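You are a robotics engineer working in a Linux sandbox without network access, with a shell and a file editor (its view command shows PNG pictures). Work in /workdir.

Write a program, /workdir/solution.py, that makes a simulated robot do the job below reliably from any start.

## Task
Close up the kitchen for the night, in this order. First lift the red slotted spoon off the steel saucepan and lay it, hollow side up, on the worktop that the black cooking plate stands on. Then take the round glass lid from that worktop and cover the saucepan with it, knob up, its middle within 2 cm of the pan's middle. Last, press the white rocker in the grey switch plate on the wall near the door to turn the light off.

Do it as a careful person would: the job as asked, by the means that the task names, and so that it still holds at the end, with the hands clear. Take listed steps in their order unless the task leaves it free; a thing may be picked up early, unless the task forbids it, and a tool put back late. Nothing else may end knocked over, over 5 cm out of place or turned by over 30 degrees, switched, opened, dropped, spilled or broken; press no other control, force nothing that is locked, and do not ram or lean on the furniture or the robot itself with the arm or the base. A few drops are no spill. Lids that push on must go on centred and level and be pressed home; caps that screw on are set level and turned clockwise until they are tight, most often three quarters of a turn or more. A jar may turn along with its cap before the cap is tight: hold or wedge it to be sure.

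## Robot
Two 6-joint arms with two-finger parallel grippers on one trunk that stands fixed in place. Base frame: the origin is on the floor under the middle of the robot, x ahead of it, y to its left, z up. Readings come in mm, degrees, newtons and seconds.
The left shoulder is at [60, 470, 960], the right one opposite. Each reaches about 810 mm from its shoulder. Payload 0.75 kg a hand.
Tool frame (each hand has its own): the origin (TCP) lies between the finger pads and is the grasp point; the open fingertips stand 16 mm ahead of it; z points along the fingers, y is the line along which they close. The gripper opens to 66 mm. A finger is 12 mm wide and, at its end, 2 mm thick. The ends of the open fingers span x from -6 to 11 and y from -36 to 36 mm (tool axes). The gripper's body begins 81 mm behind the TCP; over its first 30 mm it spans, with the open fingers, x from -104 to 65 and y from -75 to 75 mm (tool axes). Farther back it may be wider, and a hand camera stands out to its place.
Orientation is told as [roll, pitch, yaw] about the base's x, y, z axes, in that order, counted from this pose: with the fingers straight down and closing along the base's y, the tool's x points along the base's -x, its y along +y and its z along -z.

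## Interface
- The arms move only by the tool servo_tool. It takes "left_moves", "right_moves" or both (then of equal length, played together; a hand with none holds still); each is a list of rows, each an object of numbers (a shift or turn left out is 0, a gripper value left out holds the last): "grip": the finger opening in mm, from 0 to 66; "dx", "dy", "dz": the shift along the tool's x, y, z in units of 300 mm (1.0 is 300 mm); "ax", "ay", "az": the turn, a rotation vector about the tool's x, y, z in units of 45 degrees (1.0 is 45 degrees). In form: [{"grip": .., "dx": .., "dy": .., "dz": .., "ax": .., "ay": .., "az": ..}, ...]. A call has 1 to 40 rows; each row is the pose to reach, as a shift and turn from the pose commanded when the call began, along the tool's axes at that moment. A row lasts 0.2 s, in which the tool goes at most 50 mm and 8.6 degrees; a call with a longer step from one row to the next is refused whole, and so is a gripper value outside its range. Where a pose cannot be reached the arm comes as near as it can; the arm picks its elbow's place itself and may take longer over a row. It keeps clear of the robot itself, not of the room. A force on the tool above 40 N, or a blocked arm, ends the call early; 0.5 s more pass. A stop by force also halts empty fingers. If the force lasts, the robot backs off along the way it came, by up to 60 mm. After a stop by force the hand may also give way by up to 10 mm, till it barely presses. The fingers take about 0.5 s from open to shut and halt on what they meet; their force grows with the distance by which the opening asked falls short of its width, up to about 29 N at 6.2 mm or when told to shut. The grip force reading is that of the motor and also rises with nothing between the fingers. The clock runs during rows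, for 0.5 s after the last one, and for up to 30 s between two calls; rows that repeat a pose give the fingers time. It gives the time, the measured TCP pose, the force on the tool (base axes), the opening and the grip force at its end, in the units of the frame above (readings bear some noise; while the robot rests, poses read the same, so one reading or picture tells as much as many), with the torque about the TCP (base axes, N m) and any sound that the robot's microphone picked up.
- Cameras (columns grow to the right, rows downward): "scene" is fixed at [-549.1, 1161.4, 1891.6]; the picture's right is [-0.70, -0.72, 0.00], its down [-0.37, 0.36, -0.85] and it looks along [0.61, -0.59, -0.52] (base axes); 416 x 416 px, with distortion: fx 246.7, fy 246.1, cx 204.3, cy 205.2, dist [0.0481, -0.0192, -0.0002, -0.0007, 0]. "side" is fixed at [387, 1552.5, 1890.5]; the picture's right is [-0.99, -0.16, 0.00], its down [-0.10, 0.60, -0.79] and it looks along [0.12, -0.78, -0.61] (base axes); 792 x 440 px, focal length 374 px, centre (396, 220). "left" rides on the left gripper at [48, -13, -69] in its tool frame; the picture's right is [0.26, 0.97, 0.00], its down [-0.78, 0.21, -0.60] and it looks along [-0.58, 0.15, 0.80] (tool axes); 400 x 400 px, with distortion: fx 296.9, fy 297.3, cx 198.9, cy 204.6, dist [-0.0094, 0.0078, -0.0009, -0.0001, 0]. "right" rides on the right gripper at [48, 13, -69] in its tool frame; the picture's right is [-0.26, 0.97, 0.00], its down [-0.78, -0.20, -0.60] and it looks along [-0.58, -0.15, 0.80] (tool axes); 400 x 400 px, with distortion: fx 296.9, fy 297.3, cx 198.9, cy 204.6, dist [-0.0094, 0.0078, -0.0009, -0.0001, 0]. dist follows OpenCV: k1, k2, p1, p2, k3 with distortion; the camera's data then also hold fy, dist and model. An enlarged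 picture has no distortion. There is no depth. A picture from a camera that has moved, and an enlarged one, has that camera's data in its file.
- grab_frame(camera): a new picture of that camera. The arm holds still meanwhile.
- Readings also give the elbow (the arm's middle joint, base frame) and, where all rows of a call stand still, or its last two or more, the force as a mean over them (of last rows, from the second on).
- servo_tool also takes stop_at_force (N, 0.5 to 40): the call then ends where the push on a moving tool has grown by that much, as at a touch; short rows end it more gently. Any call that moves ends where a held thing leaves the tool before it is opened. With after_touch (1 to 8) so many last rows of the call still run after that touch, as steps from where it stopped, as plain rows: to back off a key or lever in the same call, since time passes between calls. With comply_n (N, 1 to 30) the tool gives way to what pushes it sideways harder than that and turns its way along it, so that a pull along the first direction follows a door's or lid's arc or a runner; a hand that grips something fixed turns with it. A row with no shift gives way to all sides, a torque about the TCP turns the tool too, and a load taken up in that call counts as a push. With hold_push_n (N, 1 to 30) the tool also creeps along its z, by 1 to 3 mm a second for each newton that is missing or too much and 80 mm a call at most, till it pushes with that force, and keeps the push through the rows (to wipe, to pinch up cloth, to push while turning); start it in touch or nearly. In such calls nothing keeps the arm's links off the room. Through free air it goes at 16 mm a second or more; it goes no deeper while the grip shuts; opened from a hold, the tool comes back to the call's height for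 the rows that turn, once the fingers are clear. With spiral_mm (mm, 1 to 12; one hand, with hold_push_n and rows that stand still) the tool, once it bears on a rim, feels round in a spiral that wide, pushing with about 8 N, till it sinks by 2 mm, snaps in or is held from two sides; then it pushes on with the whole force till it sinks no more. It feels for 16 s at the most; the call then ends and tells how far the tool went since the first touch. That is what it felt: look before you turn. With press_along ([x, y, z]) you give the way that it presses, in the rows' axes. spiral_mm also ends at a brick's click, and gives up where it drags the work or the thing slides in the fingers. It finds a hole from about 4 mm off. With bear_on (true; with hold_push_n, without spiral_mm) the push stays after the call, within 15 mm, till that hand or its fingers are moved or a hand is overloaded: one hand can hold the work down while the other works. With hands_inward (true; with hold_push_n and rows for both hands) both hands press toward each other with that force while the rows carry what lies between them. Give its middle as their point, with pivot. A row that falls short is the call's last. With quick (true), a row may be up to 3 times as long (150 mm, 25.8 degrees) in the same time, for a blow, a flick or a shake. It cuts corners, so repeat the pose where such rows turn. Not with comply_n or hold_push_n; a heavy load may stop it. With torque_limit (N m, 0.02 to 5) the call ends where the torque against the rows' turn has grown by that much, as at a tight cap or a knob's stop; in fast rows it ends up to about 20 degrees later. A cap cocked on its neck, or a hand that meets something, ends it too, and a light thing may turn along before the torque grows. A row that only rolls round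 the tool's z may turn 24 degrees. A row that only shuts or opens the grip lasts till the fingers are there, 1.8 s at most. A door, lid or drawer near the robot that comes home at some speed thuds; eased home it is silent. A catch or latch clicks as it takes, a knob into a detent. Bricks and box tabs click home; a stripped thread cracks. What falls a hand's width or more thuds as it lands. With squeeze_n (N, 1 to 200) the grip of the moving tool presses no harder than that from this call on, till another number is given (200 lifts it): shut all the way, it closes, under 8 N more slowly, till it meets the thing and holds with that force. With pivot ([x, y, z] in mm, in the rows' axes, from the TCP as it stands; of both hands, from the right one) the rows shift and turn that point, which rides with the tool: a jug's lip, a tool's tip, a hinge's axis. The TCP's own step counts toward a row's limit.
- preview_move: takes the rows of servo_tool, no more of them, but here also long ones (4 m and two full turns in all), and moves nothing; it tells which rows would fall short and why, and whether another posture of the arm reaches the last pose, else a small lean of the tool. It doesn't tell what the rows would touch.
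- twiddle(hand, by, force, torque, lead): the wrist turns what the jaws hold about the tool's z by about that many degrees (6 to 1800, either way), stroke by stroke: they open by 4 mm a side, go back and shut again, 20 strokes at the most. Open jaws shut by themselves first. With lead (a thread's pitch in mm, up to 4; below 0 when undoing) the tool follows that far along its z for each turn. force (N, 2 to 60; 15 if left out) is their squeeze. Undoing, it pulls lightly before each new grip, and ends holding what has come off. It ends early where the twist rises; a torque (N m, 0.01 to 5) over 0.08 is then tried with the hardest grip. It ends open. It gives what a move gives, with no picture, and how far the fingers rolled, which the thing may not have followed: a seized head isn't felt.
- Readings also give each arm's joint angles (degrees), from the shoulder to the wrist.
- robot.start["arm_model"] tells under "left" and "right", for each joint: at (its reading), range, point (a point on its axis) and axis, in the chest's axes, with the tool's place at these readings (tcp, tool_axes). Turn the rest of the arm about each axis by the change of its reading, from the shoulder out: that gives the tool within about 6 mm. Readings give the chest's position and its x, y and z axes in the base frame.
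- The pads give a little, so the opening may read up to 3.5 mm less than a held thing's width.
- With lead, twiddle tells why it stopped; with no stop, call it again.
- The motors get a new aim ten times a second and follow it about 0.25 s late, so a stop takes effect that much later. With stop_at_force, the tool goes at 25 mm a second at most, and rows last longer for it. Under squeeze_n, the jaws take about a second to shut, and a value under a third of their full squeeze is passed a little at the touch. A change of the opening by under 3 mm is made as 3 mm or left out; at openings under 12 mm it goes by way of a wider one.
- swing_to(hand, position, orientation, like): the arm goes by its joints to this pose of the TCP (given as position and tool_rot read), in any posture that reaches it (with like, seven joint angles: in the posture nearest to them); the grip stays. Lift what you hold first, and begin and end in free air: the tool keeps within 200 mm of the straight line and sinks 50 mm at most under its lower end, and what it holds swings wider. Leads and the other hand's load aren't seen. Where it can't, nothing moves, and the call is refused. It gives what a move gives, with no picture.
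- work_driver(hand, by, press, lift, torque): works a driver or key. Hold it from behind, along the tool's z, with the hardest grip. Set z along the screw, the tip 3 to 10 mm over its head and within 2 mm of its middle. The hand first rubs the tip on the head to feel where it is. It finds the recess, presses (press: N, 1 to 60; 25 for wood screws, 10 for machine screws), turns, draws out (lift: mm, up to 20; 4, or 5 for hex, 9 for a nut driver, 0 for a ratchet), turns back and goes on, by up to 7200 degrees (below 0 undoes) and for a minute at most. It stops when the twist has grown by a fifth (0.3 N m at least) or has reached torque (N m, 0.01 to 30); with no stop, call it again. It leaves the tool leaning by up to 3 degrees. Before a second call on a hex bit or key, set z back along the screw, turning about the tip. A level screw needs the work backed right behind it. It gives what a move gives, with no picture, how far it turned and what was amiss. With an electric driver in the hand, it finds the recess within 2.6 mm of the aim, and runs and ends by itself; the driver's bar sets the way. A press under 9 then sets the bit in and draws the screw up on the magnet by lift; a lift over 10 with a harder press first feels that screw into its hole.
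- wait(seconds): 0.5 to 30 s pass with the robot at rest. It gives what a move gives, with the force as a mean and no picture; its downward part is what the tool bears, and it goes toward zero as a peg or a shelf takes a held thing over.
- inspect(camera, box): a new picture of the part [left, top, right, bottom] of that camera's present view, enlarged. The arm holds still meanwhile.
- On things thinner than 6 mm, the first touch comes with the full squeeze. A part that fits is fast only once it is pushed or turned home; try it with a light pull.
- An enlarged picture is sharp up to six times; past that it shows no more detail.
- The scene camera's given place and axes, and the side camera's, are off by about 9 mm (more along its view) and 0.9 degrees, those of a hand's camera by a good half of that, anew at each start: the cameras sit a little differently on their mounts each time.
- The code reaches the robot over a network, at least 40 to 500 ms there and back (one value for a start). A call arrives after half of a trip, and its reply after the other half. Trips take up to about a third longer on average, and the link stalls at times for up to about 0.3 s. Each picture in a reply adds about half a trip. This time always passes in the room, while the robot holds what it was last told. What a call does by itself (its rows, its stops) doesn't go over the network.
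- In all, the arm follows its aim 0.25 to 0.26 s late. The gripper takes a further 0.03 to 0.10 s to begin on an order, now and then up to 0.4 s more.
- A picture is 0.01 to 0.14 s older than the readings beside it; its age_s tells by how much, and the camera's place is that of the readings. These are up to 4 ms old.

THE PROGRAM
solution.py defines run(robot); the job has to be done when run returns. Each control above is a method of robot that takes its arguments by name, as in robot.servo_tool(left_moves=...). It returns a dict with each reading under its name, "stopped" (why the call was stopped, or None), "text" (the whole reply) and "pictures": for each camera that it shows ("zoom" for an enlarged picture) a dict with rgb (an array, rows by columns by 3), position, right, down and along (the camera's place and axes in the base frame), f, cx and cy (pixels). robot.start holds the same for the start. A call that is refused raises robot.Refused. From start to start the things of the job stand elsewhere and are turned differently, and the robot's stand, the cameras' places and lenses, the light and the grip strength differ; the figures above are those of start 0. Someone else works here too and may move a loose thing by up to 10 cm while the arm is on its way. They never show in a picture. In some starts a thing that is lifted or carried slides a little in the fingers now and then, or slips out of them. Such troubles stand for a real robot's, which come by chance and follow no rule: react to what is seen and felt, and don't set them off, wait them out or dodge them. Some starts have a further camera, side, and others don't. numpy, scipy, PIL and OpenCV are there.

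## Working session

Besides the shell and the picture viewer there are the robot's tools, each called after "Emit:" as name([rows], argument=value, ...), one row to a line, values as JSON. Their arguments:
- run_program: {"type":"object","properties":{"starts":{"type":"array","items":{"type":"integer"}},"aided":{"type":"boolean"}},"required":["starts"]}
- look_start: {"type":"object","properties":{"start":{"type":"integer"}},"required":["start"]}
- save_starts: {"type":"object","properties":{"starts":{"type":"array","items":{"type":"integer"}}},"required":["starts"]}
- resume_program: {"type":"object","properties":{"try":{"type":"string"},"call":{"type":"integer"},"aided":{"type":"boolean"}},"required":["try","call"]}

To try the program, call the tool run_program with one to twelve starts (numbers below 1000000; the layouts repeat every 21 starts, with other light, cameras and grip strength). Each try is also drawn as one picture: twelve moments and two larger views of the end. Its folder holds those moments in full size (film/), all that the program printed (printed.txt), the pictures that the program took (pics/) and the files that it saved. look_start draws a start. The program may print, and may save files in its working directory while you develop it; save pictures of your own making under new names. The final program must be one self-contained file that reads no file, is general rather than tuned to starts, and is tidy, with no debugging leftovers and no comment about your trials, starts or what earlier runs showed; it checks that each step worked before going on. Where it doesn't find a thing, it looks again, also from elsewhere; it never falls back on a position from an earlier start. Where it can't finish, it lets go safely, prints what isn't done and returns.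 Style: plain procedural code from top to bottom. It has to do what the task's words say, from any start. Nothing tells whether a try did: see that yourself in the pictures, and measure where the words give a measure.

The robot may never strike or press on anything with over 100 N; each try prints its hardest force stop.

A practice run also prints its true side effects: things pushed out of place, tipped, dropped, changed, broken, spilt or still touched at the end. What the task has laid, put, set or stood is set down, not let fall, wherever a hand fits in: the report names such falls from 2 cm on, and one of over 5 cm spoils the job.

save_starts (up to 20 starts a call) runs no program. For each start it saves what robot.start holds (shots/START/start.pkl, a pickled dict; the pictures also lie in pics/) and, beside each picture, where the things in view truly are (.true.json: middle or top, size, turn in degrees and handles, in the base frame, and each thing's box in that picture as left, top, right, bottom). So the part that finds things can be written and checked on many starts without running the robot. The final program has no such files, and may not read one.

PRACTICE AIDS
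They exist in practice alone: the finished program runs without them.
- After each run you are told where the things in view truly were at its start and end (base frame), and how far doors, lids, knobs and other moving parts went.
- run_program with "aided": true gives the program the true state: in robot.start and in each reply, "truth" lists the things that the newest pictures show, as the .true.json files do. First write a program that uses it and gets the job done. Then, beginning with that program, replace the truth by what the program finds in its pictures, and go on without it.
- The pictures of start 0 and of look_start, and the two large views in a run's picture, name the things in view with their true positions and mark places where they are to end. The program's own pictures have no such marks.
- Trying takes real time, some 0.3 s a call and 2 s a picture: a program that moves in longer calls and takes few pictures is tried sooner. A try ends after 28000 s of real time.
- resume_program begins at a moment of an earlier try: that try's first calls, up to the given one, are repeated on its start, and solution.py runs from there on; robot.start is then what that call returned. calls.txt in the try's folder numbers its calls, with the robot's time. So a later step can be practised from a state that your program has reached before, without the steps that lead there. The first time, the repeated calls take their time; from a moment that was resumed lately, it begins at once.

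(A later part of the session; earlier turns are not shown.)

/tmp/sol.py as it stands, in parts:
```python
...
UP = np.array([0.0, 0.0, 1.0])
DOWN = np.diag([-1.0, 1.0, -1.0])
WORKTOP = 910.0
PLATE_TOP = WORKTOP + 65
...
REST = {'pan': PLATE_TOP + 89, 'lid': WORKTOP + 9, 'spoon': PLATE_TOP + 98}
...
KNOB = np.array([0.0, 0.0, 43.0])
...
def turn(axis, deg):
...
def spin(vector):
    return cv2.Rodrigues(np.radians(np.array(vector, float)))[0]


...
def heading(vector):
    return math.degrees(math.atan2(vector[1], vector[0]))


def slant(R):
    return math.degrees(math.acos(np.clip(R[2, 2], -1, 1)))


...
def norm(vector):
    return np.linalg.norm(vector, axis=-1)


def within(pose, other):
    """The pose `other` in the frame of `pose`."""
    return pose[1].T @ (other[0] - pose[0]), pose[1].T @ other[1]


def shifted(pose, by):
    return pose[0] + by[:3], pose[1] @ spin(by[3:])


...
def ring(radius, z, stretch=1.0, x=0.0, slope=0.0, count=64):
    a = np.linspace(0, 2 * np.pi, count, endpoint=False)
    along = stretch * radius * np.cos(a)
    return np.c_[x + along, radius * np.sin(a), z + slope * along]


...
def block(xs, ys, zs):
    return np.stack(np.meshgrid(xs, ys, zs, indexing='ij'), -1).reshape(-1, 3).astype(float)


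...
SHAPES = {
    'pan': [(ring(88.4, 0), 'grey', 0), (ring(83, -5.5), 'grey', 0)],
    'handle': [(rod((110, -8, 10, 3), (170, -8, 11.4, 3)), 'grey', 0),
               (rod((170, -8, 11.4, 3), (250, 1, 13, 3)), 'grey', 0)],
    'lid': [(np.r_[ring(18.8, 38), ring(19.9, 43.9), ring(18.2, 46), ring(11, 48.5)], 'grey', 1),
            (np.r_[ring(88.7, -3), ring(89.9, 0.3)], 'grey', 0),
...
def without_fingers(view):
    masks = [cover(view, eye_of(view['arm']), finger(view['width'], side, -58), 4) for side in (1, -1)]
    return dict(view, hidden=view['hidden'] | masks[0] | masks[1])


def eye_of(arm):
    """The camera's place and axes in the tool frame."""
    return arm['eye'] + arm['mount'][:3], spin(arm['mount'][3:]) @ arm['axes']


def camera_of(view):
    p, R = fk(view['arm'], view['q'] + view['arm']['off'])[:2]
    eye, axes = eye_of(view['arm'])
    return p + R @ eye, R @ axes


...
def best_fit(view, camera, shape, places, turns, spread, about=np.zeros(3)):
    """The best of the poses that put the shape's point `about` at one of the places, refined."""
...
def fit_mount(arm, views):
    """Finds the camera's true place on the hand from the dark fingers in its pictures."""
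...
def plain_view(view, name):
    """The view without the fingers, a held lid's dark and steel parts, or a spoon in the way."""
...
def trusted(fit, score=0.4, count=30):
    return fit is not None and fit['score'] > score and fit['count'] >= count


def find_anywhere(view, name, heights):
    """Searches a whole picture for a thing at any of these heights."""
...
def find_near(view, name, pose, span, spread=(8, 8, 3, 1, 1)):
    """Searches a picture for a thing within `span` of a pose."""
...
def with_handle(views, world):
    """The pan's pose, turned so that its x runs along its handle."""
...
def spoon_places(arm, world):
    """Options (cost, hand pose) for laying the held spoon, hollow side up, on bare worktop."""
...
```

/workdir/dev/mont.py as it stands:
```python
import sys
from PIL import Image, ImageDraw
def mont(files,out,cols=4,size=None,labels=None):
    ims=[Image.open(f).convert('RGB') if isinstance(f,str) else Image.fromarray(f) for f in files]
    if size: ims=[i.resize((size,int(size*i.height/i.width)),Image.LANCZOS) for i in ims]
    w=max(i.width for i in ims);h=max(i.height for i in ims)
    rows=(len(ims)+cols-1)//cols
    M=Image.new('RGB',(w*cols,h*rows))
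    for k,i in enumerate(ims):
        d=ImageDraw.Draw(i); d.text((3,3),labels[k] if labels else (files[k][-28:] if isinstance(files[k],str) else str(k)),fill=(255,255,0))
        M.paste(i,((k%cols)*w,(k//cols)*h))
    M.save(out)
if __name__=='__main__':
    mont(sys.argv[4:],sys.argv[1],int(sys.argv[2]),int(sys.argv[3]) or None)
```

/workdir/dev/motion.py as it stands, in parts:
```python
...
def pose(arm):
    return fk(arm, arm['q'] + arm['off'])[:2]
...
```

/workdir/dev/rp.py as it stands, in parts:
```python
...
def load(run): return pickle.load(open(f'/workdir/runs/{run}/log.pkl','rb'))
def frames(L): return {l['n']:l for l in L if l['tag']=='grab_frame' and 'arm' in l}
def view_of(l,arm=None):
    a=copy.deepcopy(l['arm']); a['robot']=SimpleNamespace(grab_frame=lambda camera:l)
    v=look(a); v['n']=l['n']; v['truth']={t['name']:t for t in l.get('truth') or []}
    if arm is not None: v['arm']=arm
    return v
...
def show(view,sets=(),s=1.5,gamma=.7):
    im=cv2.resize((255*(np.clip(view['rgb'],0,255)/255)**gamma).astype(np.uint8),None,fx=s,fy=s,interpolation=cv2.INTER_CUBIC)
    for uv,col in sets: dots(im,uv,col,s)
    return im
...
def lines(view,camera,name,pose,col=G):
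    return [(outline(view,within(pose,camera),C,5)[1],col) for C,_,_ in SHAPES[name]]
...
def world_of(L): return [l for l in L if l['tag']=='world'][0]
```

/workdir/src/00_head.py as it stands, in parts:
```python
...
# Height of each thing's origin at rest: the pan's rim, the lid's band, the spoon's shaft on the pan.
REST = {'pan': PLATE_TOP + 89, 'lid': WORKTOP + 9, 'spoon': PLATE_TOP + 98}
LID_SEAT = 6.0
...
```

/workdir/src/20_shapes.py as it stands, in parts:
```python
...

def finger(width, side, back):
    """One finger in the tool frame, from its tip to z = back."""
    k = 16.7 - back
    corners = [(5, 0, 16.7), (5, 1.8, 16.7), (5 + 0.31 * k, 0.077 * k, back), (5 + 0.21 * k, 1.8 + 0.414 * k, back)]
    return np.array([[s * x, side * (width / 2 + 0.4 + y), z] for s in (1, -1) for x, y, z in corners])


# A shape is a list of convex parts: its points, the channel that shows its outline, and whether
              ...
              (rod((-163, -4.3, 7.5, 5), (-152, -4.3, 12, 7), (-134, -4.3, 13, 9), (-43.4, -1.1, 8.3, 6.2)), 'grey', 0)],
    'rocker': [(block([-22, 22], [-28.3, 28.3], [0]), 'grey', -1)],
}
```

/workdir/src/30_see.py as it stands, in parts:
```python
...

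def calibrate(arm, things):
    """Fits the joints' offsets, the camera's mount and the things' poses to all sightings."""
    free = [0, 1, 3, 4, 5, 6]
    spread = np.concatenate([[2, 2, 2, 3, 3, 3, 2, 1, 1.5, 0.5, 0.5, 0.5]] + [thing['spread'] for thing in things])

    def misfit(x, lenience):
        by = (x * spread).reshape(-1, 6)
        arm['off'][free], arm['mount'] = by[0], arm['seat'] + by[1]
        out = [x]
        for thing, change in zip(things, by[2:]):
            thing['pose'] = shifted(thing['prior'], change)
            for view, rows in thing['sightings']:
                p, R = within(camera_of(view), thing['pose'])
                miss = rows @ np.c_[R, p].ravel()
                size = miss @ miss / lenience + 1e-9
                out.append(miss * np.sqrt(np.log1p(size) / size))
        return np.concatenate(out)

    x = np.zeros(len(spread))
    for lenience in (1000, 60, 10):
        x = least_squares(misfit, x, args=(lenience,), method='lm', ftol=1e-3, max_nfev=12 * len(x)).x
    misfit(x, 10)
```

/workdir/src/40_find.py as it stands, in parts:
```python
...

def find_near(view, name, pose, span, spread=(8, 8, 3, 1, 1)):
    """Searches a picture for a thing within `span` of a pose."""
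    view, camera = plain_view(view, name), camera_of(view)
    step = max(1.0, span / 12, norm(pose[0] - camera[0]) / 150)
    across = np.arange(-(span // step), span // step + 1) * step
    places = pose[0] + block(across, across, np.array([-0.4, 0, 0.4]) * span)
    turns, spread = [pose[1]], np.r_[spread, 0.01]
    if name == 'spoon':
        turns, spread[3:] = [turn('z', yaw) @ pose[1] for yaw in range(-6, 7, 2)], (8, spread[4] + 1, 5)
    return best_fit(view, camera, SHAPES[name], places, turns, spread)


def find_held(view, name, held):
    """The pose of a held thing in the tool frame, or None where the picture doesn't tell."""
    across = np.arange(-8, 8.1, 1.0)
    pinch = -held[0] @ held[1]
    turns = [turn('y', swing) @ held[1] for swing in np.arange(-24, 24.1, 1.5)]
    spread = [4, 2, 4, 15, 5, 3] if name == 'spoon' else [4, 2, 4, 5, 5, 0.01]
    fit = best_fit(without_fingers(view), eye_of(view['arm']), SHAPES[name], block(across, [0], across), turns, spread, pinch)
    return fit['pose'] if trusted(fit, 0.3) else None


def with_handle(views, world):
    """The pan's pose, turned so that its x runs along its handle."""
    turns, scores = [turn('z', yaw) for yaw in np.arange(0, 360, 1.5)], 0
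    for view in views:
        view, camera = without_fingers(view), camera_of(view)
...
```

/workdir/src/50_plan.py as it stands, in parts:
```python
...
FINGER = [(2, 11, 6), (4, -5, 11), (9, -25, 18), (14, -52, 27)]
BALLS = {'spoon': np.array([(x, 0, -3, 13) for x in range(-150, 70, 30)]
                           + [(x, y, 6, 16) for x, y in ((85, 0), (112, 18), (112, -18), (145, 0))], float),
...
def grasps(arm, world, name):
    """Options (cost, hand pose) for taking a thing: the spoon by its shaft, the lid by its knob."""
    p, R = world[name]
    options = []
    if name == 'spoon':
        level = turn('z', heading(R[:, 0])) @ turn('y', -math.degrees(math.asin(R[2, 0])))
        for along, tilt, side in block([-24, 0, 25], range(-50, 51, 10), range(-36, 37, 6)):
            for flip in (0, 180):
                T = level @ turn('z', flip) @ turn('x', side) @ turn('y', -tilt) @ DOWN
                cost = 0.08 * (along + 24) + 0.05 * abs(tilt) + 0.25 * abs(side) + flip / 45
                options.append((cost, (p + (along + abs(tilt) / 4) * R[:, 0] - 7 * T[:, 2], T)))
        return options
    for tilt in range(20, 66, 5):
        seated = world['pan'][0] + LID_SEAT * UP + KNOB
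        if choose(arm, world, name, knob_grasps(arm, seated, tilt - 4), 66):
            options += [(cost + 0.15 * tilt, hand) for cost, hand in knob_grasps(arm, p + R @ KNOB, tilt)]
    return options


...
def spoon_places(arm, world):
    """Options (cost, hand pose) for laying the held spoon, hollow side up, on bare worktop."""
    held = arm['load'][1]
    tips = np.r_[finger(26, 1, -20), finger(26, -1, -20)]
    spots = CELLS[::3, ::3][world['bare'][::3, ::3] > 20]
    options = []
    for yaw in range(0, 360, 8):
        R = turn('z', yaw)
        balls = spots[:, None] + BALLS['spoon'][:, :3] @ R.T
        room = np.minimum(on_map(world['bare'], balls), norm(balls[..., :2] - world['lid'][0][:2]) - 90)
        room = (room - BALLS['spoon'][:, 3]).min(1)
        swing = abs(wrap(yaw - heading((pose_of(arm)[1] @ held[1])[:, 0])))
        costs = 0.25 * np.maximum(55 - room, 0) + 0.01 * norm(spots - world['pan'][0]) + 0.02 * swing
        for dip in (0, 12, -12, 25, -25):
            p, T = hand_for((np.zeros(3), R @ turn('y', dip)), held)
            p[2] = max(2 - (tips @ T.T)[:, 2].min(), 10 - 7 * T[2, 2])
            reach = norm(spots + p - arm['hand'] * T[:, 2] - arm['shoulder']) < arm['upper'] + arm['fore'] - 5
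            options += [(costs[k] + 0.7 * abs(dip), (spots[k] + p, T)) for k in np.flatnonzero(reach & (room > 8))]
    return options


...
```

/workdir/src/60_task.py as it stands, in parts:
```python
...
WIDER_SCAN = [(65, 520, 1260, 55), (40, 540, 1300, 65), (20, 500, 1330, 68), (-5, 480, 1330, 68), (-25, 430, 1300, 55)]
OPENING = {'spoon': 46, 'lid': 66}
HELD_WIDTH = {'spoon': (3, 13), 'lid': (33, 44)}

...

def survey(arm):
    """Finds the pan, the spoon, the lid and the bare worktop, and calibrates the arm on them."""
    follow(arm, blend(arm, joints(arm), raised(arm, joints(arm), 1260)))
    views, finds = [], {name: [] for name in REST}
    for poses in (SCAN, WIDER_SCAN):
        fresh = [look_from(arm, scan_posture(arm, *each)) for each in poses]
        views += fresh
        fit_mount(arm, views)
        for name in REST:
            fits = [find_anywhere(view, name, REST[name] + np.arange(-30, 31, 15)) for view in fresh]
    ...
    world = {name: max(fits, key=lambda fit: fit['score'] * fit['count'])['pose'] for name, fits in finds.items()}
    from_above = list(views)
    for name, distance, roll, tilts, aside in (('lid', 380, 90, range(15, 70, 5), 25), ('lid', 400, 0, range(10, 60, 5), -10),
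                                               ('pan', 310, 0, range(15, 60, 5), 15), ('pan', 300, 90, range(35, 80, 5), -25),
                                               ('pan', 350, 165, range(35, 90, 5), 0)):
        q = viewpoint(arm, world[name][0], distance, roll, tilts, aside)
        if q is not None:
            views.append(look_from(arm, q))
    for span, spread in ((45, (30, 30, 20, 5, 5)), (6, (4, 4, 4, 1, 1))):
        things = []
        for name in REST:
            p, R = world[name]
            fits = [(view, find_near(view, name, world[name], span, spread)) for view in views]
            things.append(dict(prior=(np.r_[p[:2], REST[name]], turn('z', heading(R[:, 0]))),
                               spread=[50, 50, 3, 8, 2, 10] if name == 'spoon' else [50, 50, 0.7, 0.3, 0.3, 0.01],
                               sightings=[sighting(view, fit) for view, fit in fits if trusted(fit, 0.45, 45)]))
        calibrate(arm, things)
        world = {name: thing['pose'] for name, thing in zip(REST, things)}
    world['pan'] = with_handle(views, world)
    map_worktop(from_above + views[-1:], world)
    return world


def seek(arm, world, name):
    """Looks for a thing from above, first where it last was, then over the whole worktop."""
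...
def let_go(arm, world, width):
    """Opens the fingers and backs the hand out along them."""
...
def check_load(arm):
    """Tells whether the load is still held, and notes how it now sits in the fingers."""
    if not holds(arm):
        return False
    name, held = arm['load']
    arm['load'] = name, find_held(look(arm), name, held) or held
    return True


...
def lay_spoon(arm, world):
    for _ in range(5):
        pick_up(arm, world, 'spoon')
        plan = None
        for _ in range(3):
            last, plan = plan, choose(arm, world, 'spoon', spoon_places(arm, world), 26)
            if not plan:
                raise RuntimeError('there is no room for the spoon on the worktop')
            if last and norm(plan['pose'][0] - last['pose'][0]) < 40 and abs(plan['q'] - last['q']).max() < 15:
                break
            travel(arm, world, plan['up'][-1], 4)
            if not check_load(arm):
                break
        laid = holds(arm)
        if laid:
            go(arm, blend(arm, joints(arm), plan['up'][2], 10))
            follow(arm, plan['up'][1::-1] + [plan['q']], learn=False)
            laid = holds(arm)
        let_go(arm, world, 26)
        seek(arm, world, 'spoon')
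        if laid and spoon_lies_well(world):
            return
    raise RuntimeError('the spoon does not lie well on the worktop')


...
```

View /tmp/m.png

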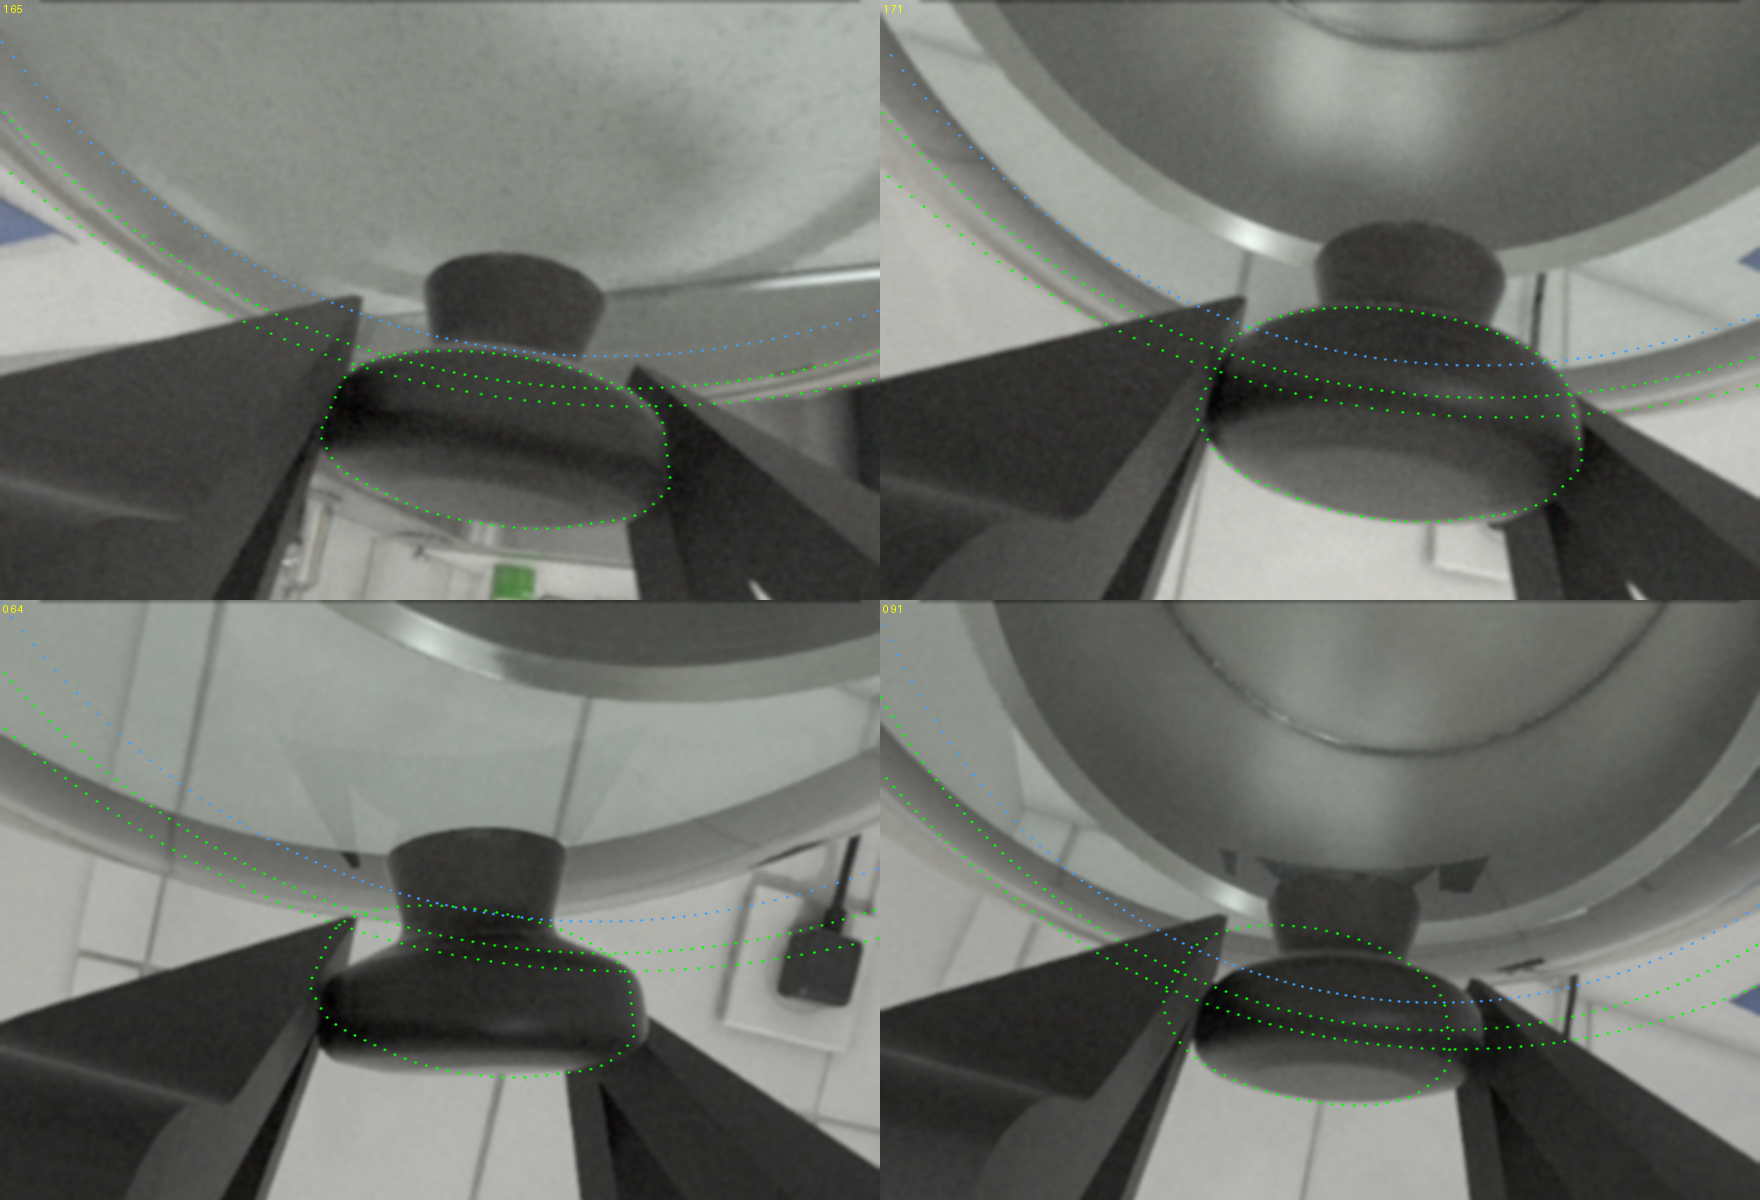

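```bash
cd /workdir; cat > /tmp/a.py <<'E'
exec(open('/workdir/dev/rp.py').read())
L=load('012_start0'); F=frames(L); W=world_of(L); arm=W['arm']; world=W['world']
ims=[];lab=[]
for n in (7,9,11,13,50,20):
    v=view_of(F[n],arm); cam=camera_of(v); name='lid' if n!=20 else 'pan'
    fit=find_near(v,name,world[name],30,(30,30,20,5,5))
    print(n,v['q'].round(),fit['score'],fit['count'],fit['pose'][0]-world[name][0],slant(fit['pose'][1]),cam[0])
    ims.append(show(v,lines(v,cam,name,world[name],Rd)+lines(v,cam,name,fit['pose']))); lab.append(str(n))
mont(ims,'/tmp/m.png',3,labels=lab)
E
python3 /tmp/a.py
```

```text
7 [ -35.    5.    0.   50.    0.   84. -165.] 0.6648675326643319 72 [ -9.1 -12.5   0.7] 3.0401944701244314 [ 404.6  756.3 1361.5]
9 [ -52.    7.    0.   53.    1.   74. -165.] 0.7437481277290431 114 [-8.8 -8.5 -6.2] 0.16330197734347637 [ 327.2  870.6 1342.6]
11 [-44.   9.   0.  58. -13.  86. -66.] 0.7335266984742262 108 [-8.4 -8.  -5.4] 1.1696372288147143 [ 297.1  803.4 1244.9]
13 [-48.  15.   0.  44.   5. 102. -11.] 0.7100042529489802 105 [-8.8 -9.2 -4.4] 1.7117171849482813 [ 326.9  744.7 1248. ]
50 [-49.  37.   0.  61.   4.  31.  -0.] 0.5235906259009713 113 [  4.6   5.7 -13.4] 0.39972775704187796 [464.2 896.  998.6]
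20 [-11. -30.   0. 109.  25.  33. 169.] 0.6460050114414148 116 [-0.2 -0.6 -1.4] 0.6515944329643528 [ 388.2  529.9 1304.7]
```

View /tmp/m.png

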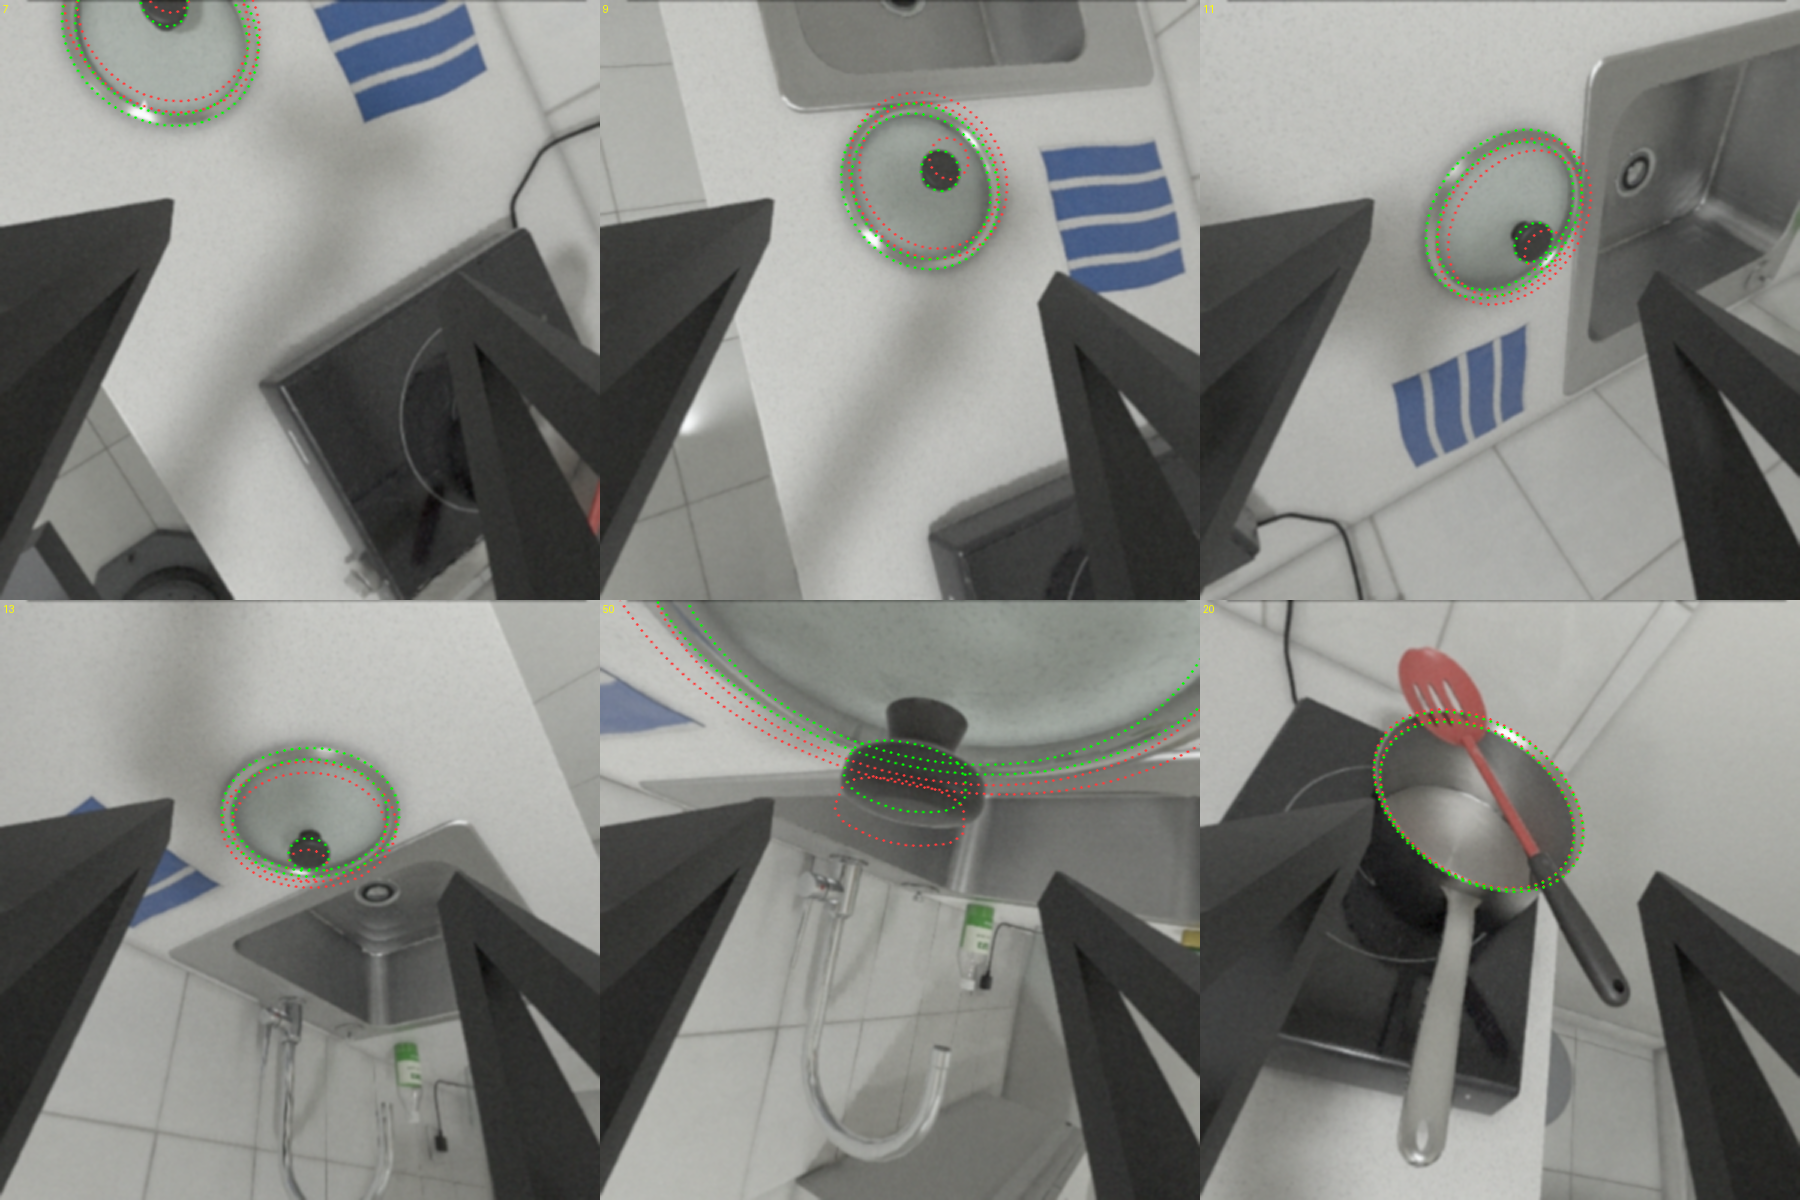

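```bash
cd /workdir; cat > dev/ed.py <<'E'
def sub(f,old,new):
    p='/workdir/src/'+f if not f.startswith('/') else f
    import glob; p=glob.glob(p+'*')[0]; s=open(p).read()
    assert s.count(old)==1,(f,s.count(old),old[:60]); open(p,'w').write(s.replace(old,new))
def fn(f,name,new):
    import glob,re; p=glob.glob('/workdir/src/'+f+'*')[0]; s=open(p).read()
    i=s.index('def %s('%name); m=re.search(r'\n\n\n(?=\S)',s[i:]); j=i+m.start() if m else len(s.rstrip('\n'))
    open(p,'w').write(s[:i]+new.strip('\n')+s[j:] if new.strip() else s[:i]+s[j:].lstrip('\n'))
E
python3 - <<'E'
exec(open('/workdir/dev/ed.py').read())
fn('20','finger','''
def finger(width, side, back):
    """One finger in the tool frame, from its tip to z = back."""
    k = 17.2 - back
    corners = [(5, 0, 17.2), (5, 1.8, 17.2), (5 + 0.31 * k, 0.077 * k, back), (5 + 0.21 * k, 1.8 + 0.414 * k, back)]
    return np.array([[2.7 + s * x, side * (width / 2 + 0.4 + y), z] for s in (1, -1) for x, y, z in corners])
''')
sub('20',"""    'rocker': [(block([-22, 22], [-28.3, 28.3], [0]), 'grey', -1)],
}
""","""    'rocker': [(block([-22, 22], [-28.3, 28.3], [0]), 'grey', -1)],
}
# From the hand that holds it, the lid shows its stem and the lower edge of its skirt.
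HELD_SHAPES = {'spoon': SHAPES['spoon'],
               'lid': SHAPES['lid'][:2] + [(ring(80, -9), 'grey', -1), (np.r_[ring(12, 21), ring(10.3, 32)], 'grey', 1)]}
""")
fn('30','calibrate','''
def calibrate(arm, things):
    """Fits the joints' offsets, the camera's mount and the things' poses to all sightings."""
    free = [0, 1, 3, 4, 5, 6]
    spread = np.concatenate([[2, 2, 2, 3, 3, 3, 1.2, 1, 1.2, 0.5, 0.5, 0.5]] + [thing['spread'] for thing in things])

    def misses(x):
        by = (x * spread).reshape(-1, 6)
        arm['off'][free], arm['mount'] = by[0], arm['seat'] + by[1]
        out = []
        for thing, change in zip(things, by[2:]):
            thing['pose'] = shifted(thing['prior'], change)
            for view, rows in thing['sightings']:
                p, R = within(camera_of(view), thing['pose'])
                out.append(rows @ np.c_[R, p].ravel())
        return np.array(out)

    x, weights = np.zeros(len(spread)), 1.0
    for lenience in (300, 100, 30, 15, 15):
        x = least_squares(lambda x: np.r_[x, (misses(x) * weights).ravel()], x, method='lm', ftol=1e-5).x
        weights = 1 / np.sqrt(1 + norm(misses(x))[:, None] ** 2 / lenience)
''')
fn('40','find_near','''
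def find_near(view, name, pose, span, spread=(8, 8, 3, 1, 1)):
    """Searches a picture for a thing within `span` of a pose."""
    view, camera = plain_view(view, name), camera_of(view)
    step = max(1.5, span / 14, norm(pose[0] - camera[0]) / 150)
    across = np.arange(-(span // step), span // step + 1) * step
    places = pose[0] + block(across, across, across[abs(across) < 2 * spread[2]])
    turns, spread = [pose[1]], np.r_[spread, 0.01]
    if name == 'spoon':
        turns, spread[3:] = [turn('z', yaw) @ pose[1] for yaw in range(-6, 7, 2)], (8, spread[4] + 1, 5)
    return best_fit(view, camera, SHAPES[name], places, turns, spread)
''')
fn('40','find_held','''
def find_held(view, name, held):
    """The pose of a held thing in the tool frame, or None where the picture doesn't tell."""
    across = np.arange(-9, 9.1, 1.5)
    if name == 'lid':
        pinch, rolls, spread = KNOB, np.arange(-21, 21.1, 3), [4, 4, 4, 4, 4, 0.01]
    else:
        pinch, rolls, spread = -held[0] @ held[1] * [1, 0, 0] - 3 * UP, [0], [4, 2, 4, 15, 5, 3]
    places = (held[0] + held[1] @ pinch) * [1, 0, 1] + block(across, [-1, 1], across)
    level = np.cross([0, 1, 0], held[1][:, 2])
    turns = [turn('y', swing) @ spin(roll * level) @ held[1] for swing in np.arange(-30, 30.1, 2) for roll in rolls]
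    fit = best_fit(without_fingers(view), eye_of(view['arm']), HELD_SHAPES[name], places, turns, spread, pinch)
    return fit['pose'] if trusted(fit, 0.36) else None
''')
sub('50','''        for along, tilt, side in block([-24, 0, 25], range(-50, 51, 10), range(-36, 37, 6)):
            for flip in (0, 180):
                T = level @ turn('z', flip) @ turn('x', side) @ turn('y', -tilt) @ DOWN
                cost = 0.08 * (along + 24) + 0.05 * abs(tilt) + 0.25 * abs(side) + flip / 45
                options.append((cost, (p + (along + abs(tilt) / 4) * R[:, 0] - 7 * T[:, 2], T)))
''','''        for back, tilt, side in block([58, 72, 86, 100, 120], range(-50, 51, 10), range(-42, 43, 6)):
            for flip in (0, 180):
                T = level @ turn('z', flip) @ turn('x', side) @ turn('y', -tilt) @ DOWN
                grasp = p + R @ [-back, 0, -2.5]
                short = max(3, (WORKTOP + 1 - grasp[2] - (TIPS @ T.T)[:, 2].min()) / -T[2, 2])
                cost = 0.05 * back + 0.03 * abs(tilt - 20) + 0.15 * abs(side) + flip / 20 + 0.5 * short
                if short < 13:
                    options.append((cost, (grasp - short * T[:, 2], T)))
''')
sub('50',"""BALLS = {'spoon'""","""TIPS = np.r_[finger(38, 1, -20), finger(38, -1, -20)]
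BALLS = {'spoon'""")
sub('50',"""    tips = np.r_[finger(26, 1, -20), finger(26, -1, -20)]
""","")
sub('50',"""            p[2] = max(2 - (tips @ T.T)[:, 2].min(), 10 - 7 * T[2, 2])""","""            p[2] = max(2 - (TIPS @ T.T)[:, 2].min(), 9 - 3 * T[2, 2])""")
sub('60',"""OPENING = {'spoon': 46, 'lid': 66}
HELD_WIDTH = {'spoon': (3, 13), 'lid': (33, 44)}""","""OPENING = {'spoon': 46, 'lid': 66}
HELD_WIDTH = {'spoon': (10, 29), 'lid': (30, 44)}""")
sub('60',"spoon_places(arm, world), 26)","spoon_places(arm, world), 38)")
sub('60',"let_go(arm, world, 26)","let_go(arm, world, 38)")
s=open('/workdir/src/60_task.py').read()
i=s.index("    for span, spread in ((45,"); j=s.index("    world['pan'] = with_handle(views, world)")
body=s[i:j]
s=s[:i]+"    world = settle(arm, views, world)\n"+s[j:]
s=s.replace("def survey(arm):",'def settle(arm, views, world):\n    """Calibrates the arm on the things in these views, and gives their refined poses."""\n'+body+"    return world\n\n\ndef survey(arm):")
open('/workdir/src/60_task.py','w').write(s)
E
cat > /tmp/a.py <<'E'
exec(open('/workdir/dev/rp.py').read())
for run in ['012_start0','012_start1','013_start2','013_start3','013_start19']:
    L=load(run); F=frames(L); k=[i for i,l in enumerate(L) if l['tag']=='world'][0]
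    ls=[l for l in L[:k] if l['tag']=='grab_frame']; arm=copy.deepcopy(ls[0]['arm'])
    views=[view_of(l,arm) for l in ls]; fit_mount(arm,views[:4]); t=time.time()
    world={n:max([f for f in (find_anywhere(v,n,REST[n]+np.arange(-30,31,15)) for v in views[:4]) if f],key=lambda f:f['score']*f['count'])['pose'] for n in REST}
    world=settle(arm,views,world); print(run,'%.1fs'%(time.time()-t),arm['off'],'mount-seat',arm['mount']-arm['seat'])
    for n in REST:
        fs=[(v['n'],find_near(v,n,world[n],6,(4,4,4,1,1))) for v in views]
        print('  ',n,world[n][0],[str((f['pose'][0]-world[n][0]).round().astype(int)) for k,f in fs if trusted(f,.45,45)])
E
python3 /tmp/a.py
```

```text
012_start0 13.1s [ 0.5 -0.   0.   0.4 -4.5  0.4  0.8] mount-seat [ 0.9 -0.1  1.5 -0.2 -0.5 -0.1]
   pan [ 654.7  472.  1065. ] ['[ 0 -1  2]', '[-2  1  2]', '[1 0 2]', '[1 0 1]', '[-1  0 -1]']
   lid [ 537.5 1004.6  918.3] ['[-4 -6 -3]', '[-5 -6 -4]', '[-3 -5 -3]', '[-4 -4 -2]']
   spoon [ 637.7  456.1 1075.4] ['[ 0 -1  1]', '[ 1  0 -3]', '[2 0 0]', '[1 1 0]', '[-2  0 -1]']
012_start1 14.4s [ 0.4 -0.4  0.   0.8 -0.8 -1.3 -0.4] mount-seat [ 1.6  0.1  0.9  0.  -0.4 -0.1]
   pan [ 662.6  533.  1064.7] ['[-4  0  5]', '[-1  0  3]', '[ 1 -1  1]', '[ 1 -1  1]', '[ 0 -1  0]']
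   lid [493.2 988.3 918.3] ['[-1 -4  2]', '[-2 -1 -2]', '[ 0  0 -2]', '[ 0  0 -1]']
   spoon [ 659.9  509.4 1075.2] ['[0 1 0]', '[-2  1  2]', '[-1 -2  2]', '[2 0 0]', '[-2  0  0]']
013_start2 13.8s [-1.6 -0.   0.   0.1  2.8 -0.1 -2.9] mount-seat [ 0.2  0.4  1.   0.4 -0.3 -0. ]
   pan [ 611.2  435.9 1064.5] ['[0 0 2]', '[0 1 1]', '[0 1 1]', '[0 0 1]', '[0 0 0]']
   lid [483.6 873.7 918.5] ['[ 0  1 -2]', '[-1 -1  2]', '[0 0 0]', '[-1 -1  0]']
   spoon [ 591.7  423.5 1075. ] ['[ 2  0 -2]', '[-1  1  1]', '[-1 -1 -1]', '[0 0 0]', '[-2  0  0]']
013_start3 14.4s [ 1.2 -0.2  0.   0.4 -1.3 -2.   2.8] mount-seat [-0.  -0.1  1.3 -0.5 -0.2 -0.1]
   pan [ 667.4  480.8 1064.7] ['[-1  0  2]', '[-1  2  2]', '[0 0 1]', '[1 0 1]', '[ 0 -1 -1]']
   lid [564.9 899.2 918.4] ['[-1 -1 -1]', '[-2 -1  1]', '[ 0 -1  0]', '[ 0 -1 -2]']
   spoon [ 651.5  464.6 1074.7] ['[ 3  0 -3]', '[1 1 0]', '[ 1 -1 -1]', '[0 1 2]', '[ 3 -1 -4]']
013_start19 15.0s [-0.3 -0.6  0.   0.4  1.   1.5 -0.7] mount-seat [ 0.2 -1.1  0.5 -0.4 -0.5  0.2]
   pan [ 603.3  532.6 1064.6] ['[3 2 0]', '[-4 -1 -3]', '[ 1 -6 -3]', '[-1  2  4]', '[ 1 -2  0]', '[-1  3  7]']
   lid [465.9 836.8 918.4] ['[-3  0  0]', '[ -3  -1 -10]', '[-1 -1  3]', '[-2 -1  2]']
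   spoon [ 603.   512.4 1079.4] ['[ 2  1 -4]', '[-1  0  3]', '[ 0 -1 -2]', '[1 1 3]', '[-1  0  2]']
```

```bash
cd /workdir; cat > /tmp/a.py <<'E'
exec(open('/workdir/dev/rp.py').read())
_c=calibrate
def calibrate(arm,things):
    _c(arm,things); print(' off',arm['off'],arm['mount']-arm['seat'])
    for th in things:
        print('  ',th['pose'][0],th['prior'][0])
        for v,rows in th['sightings']:
            p,R=within(camera_of(v),th['pose']); print('      ',v['n'],rows@np.c_[R,p].ravel())
for run in ['012_start0','013_start19']:
    L=load(run); F=frames(L); k=[i for i,l in enumerate(L) if l['tag']=='world'][0]
    ls=[l for l in L[:k] if l['tag']=='grab_frame']; arm=copy.deepcopy(ls[0]['arm'])
    views=[view_of(l,arm) for l in ls]; fit_mount(arm,views[:4]); t=time.time()
    world={n:max([f for f in (find_anywhere(v,n,REST[n]+np.arange(-30,31,15)) for v in views[:4]) if f],key=lambda f:f['score']*f['count'])['pose'] for n in REST}
    world=settle(arm,views,world)
E
python3 /tmp/a.py
```

```text
 off [ 1.4  0.1  0.   0.3 -4.5  0.3  0.8] [ 1.3  0.2  1.6 -0.2 -0.7 -0.1]
   [ 655.2  462.1 1065. ] [ 653.4  439.2 1064. ]
       3 [ 0.9  0.2  0.6 -0.1  0.  -0.5]
       5 [-0.2 -0.6  4.1  2.2 -2.4  0.1]
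       15 [ 1.3  1.3 -0.3 -0.4  0.5  0.1]
       17 [ 1.1  0.5  0.1  0.7 -1.  -0.2]
       20 [-0.1 -0.5  0.3 -0.   0.9  0.4]
   [ 553.8 1000.8  918.3] [583.7 989.6 919. ]
       7 [-2.4  2.3 20.9 -0.3  0.7 -0.3]
       9 [ -4.    4.5 -20.3   2.   -3.3   0.7]
       11 [ 5.7 -2.3  2.8 -4.5 -0.6 -0.2]
       13 [ 2.1 -5.2 -1.2  5.1  1.4  0.4]
   [ 638.1  446.1 1075.6] [ 639.1  426.5 1073. ]
       3 [-0.4  0.5  0.4  0.9 -0.1 -0.4]
       5 [ 0.5  0.  -0.1  0.7 -0.5  0.6]
       15 [ 0.8  0.3  0.1 -0.5 -0.4 -0.9]
       17 [ 0.1 -1.   0.1  0.4  0.6  0. ]
       20 [0.9 0.8 0.7 0.9 1.2 0.5]
 off [ 0.5 -0.   0.   0.4 -4.5  0.4  0.8] [ 0.9 -0.1  1.5 -0.2 -0.5 -0.1]
   [ 654.7  472.  1065. ] [ 655.2  462.1 1064. ]
       3 [ 0.7  0.4  0.8  0.3 -0.3 -0.4]
       5 [-0.1  0.   1.1 -0.3 -0.5  0.2]
       15 [ 0.9  1.2  0.  -1.1 -0.3 -0.1]
       17 [ 1.   0.6 -0.   0.5 -0.5 -0.2]
       20 [-0.2 -0.6  0.5  0.6  0.7  0.3]
   [ 537.5 1004.6  918.3] [ 553.8 1000.8  919. ]
       9 [-0.8  0.4  3.9 -0.2 -0.7 -0. ]
       11 [-1.7 -0.7 -2.9 -0.   2.9  0.4]
       13 [ 0.8 -2.2  1.2 -0.1  0.2  0.6]
   [ 637.7  456.1 1075.4] [ 638.1  446.1 1073. ]
       3 [-0.4  0.3  0.7  0.6 -0.  -0.2]
       5 [ 0.5 -0.1 -0.2  0.9 -0.3  0.2]
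       15 [ 0.7  0.2 -0.1 -0.8 -0.4 -0.8]
       17 [ 0.1 -0.8  0.3 -0.4  0.7 -0.2]
       20 [0.8 0.9 0.3 0.5 0.9 0.5]
 off [ 0.1 -1.7  0.   1.8  0.6  0.3  0.5] [-0.4 -0.4  1.2  0.1 -0.5  0.1]
   [ 603.2  534.1 1065.3] [ 609.3  541.8 1064. ]
       3 [ 1.2  0.6 -0.9  0.6 -0.  -0.3]
       5 [ 1.6 -2.7  3.9  6.8 -3.4 -0. ]
       15 [ 1.7  2.8  8.2  4.9 -0.5  0.1]
       17 [ 4.6  0.4  9.5 -5.1 -3.6 -0.8]
       20 [-0.2  0.7 -1.9 -4.4  0.1 -0.3]
   [472.5 840.1 917.9] [470.7 853.9 919. ]
       7 [ 3.5 -4.4  8.1  4.1  2.2 -0.2]
       9 [-2.4  1.7 -4.  -0.7 -4.8  0.1]
       11 [ 1.4 -2.8 -1.3  5.1 -0.7  0.1]
       13 [-2.7  1.9  2.6 -1.3 -2.9 -0.1]
   [ 604.5  511.3 1081.3] [ 614.9  521.4 1073. ]
       3 [-1.4  0.8 -1.5  0.7 -1.5 -0.8]
       5 [-0.9 -0.8 -1.4  2.1  0.6  0.3]
       15 [ 0.8 -0.5  0.7  0.2  1.  -0.7]
       17 [ 1.9 -0.1  0.6 -1.   0.6 -0.7]
       20 [ 0.9 -0.8  1.1 -1.  -0.7  0.2]
 off [-0.3 -0.6  0.   0.4  1.   1.5 -0.7] [ 0.2 -1.1  0.5 -0.4 -0.5  0.2]
   [ 603.3  532.6 1064.6] [ 603.2  534.1 1064. ]
       3 [ 0.1  1.7 -0.5  0.1  0.1 -0.4]
       5 [-1.1 -1.3 -2.5 -0.9 -1.8  0.1]
       15 [-0.6  1.8  1.8  1.   0.3  0. ]
       17 [ 0.8  0.5 -1.9  0.7 -2.   0.5]
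       20 [ 1.3  1.5  5.4 -0.7  1.1 -0. ]
   [465.9 836.8 918.4] [472.5 840.1 919. ]
       7 [ 0.8 -0.7  0.5  0.2 -0.9 -0.5]
       9 [-2.3  0.5  7.6 -1.1 -4.2 -0.3]
       11 [ 0.4 -0.9 -3.7  4.3 -0.2  0.6]
       13 [ 0.3 -0.1  1.9  0.2 -2.4 -0.2]
   [ 603.   512.4 1079.4] [ 604.5  511.3 1073. ]
       3 [ 0.1  0.4 -2.4  1.1  0.   0.2]
       5 [-0.3  0.1 -0.6  2.6  0.1  0.1]
       15 [-0.5 -0.5  0.6 -0.   0.  -1.2]
       17 [ 1.7 -0.   2.  -0.6  0.7 -1. ]
       20 [ 0.4 -0.3  0.3 -0.2 -0.5 -0.1]
```

```bash
cd /workdir; python3 - <<'E'
exec(open('/workdir/dev/ed.py').read())
fn('30','sighting','''
def sighting(view, fit, doubt):
    """Boils a fit down to six linear conditions on the thing's pose in the camera's frame.

    The fit's distance is doubted by `doubt` mm, and its tilt in proportion.
    """
    p, R = within(camera_of(view), fit['pose'])
    planes, points = fit['planes'], fit['points']
    tilting = np.radians(np.cross(points @ R.T, planes))
    Q = np.linalg.qr(np.c_[planes, tilting])[0]
    panning = np.radians(np.cross(points @ R.T + p, planes))
    play = Q.T @ np.c_[planes, 0.25 * panning, doubt * planes @ p / norm(p), doubt / 5 * tilting]
    terms = (planes[:, :, None] * np.c_[points, np.ones(len(points))][:, None]).reshape(-1, 12)
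    return view, np.linalg.solve(np.linalg.cholesky(2 * np.eye(6) + play @ play.T), Q.T @ terms)
''')
fn('60','settle','''
def settle(arm, views, world):
    """Calibrates the arm on the things in these views, and gives their refined poses."""
    for span, doubt, spread in ((45, 20, (30, 30, 15, 5, 5)), (10, 5, (6, 6, 3, 1, 1)), (5, 2, (4, 4, 2, 1, 1))):
        things = []
        for name in REST:
            p, R = world[name]
            fits = [(view, find_near(view, name, world[name], span, spread)) for view in views]
            things.append(dict(prior=(np.r_[p[:2], REST[name]], turn('z', heading(R[:, 0]))),
                               spread=[50, 50, 2, 8, 2, 10] if name == 'spoon' else [50, 50, 0.7, 0.3, 0.3, 0.01],
                               sightings=[sighting(view, fit, doubt) for view, fit in fits if trusted(fit, 0.45, 45)]))
        calibrate(arm, things)
        world = {name: thing['pose'] for name, thing in zip(REST, things)}
    return world
''')
sub('00',"'spoon': PLATE_TOP + 98}","'spoon': PLATE_TOP + 99.5}")
E
cat > /tmp/cal.py <<'E'
exec(open('/workdir/dev/rp.py').read())
for run in sys.argv[1:]:
    L=load(run); F=frames(L); k=[i for i,l in enumerate(L) if l['tag']=='world'][0]
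    ls=[l for l in L[:k] if l['tag']=='grab_frame']; arm=copy.deepcopy(ls[0]['arm'])
    views=[view_of(l,arm) for l in ls]; fit_mount(arm,views[:4]); t=time.time()
    world={n:max([f for f in (find_anywhere(v,n,REST[n]+np.arange(-30,31,15)) for v in views[:4]) if f],key=lambda f:f['score']*f['count'])['pose'] for n in REST}
    world=settle(arm,views,world); print(run,'%.1fs'%(time.time()-t),arm['off'],'mount-seat',arm['mount']-arm['seat'])
    for n in REST:
        fs=[(v['n'],find_near(v,n,world[n],6,(4,4,4,1,1))) for v in views]
        print('  ',n,world[n][0],*[str((f['pose'][0]-world[n][0]).round().astype(int))+'%.1f'%f['score'] for k,f in fs if trusted(f,.45,45)])
E
python3 /tmp/cal.py 012_start0 012_start1 013_start2 013_start3 013_start19
```

```text
012_start0 13.0s [-0.2 -0.1  0.   0.4 -4.5  0.6  0.7] mount-seat [ 1.  -0.   1.1 -0.2 -0.3 -0.1]
   pan [ 654.1  479.3 1064.7] [0 0 3]0.6 [-2  1  2]0.7 [0 0 2]0.7 [1 0 2]0.6 [-1  0  0]0.6
   lid [ 524.8 1003.7  918.5] [ 0 -2  2]0.7 [-1  0 -4]0.8 [ 0  1 -3]0.7 [ 0  0 -2]0.7
   spoon [ 636.6  463.5 1075.2] [-1  0  2]0.9 [ 1  0 -3]0.8 [-2 -2  1]0.9 [0 1 1]0.9 [-2  0  0]0.9
012_start1 13.3s [ 0.  -0.2  0.   0.4 -0.7 -1.  -0.5] mount-seat [ 0.3  0.   0.2 -0.1 -0.1 -0. ]
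   pan [ 662.9  535.  1064.4] [-5  1  5]0.5 [-2  1  4]0.7 [0 0 0]0.5 [0 1 2]0.6 [-2  0  2]0.7
   lid [489.4 989.5 918.5] [ 0 -3  1]0.8 [-1  0 -3]0.8 [ 0 -1 -1]0.7 [ 1  1 -2]0.7
   spoon [ 659.5  512.4 1075.3] [ 2  1 -2]0.7 [-2  1  2]0.8 [-2 -2  2]0.9 [ 3 -2 -3]0.9 [ 0 -1 -1]0.9
013_start2 12.4s [-1.4  0.2  0.   0.   2.9 -0.1 -3. ] mount-seat [ 0.1  0.3  0.5  0.3 -0.3  0. ]
   pan [ 611.2  433.  1064.3] [0 0 1]0.6 [-1  1  2]0.6 [0 0 1]0.7 [0 0 1]0.6 [ 0 -1 -1]0.7
   lid [485.4 870.5 918.8] [ 0  1 -3]0.8 [-1  0  1]0.7 [ 0  0 -1]0.8 [ 0  0 -2]0.8
   spoon [ 591.   420.4 1074.8] [0 0 3]0.9 [-1  1  1]0.8 [-4 -2  2]0.9 [1 1 0]0.9 [-2  0  0]0.9
013_start3 13.6s [ 0.5  0.2  0.  -0.  -1.1 -1.9  2.9] mount-seat [ 0.4 -0.4  0.8 -0.5 -0.3 -0. ]
   pan [ 669.   487.4 1064.3] [-1  0  2]0.6 [-1  2  2]0.6 [-1 -1  1]0.7 [0 1 1]0.7 [-2  0  1]0.6
   lid [560.  904.  918.7] [ 0  1 -3]0.9 [-1  0 -1]0.8 [-1 -1  1]0.7 [ 0 -1 -2]0.8
   spoon [ 653.4  471.8 1075. ] [ 2 -1 -4]0.8 [0 0 0]0.8 [ 4 -1 -5]0.8 [-1  1  1]1.0 [-2 -1  0]0.9
013_start19 12.9s [-0.3 -0.4  0.   0.6 -0.2  1.4 -0.3] mount-seat [ 0.1  0.4  0.4  0.1 -0.4 -0.1]
   pan [ 602.2  543.2 1064.7] [ 2  1 -1]0.5 [0 1 3]0.5 [-1 -1  3]0.7 [0 0 1]0.6 [-3  0  2]0.7
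   lid [456.6 843.8 918.4] [ 0 -1  1]0.7 [ 1  0 -1]0.8 [ 0  0 -2]0.8 [-1 -1 -2]0.8
   spoon [ 603.7  520.5 1075.1] [0 1 0]0.7 [0 1 2]0.8 [-1 -1  2]0.8 [0 1 0]0.9 [-2 -1  0]0.9
```

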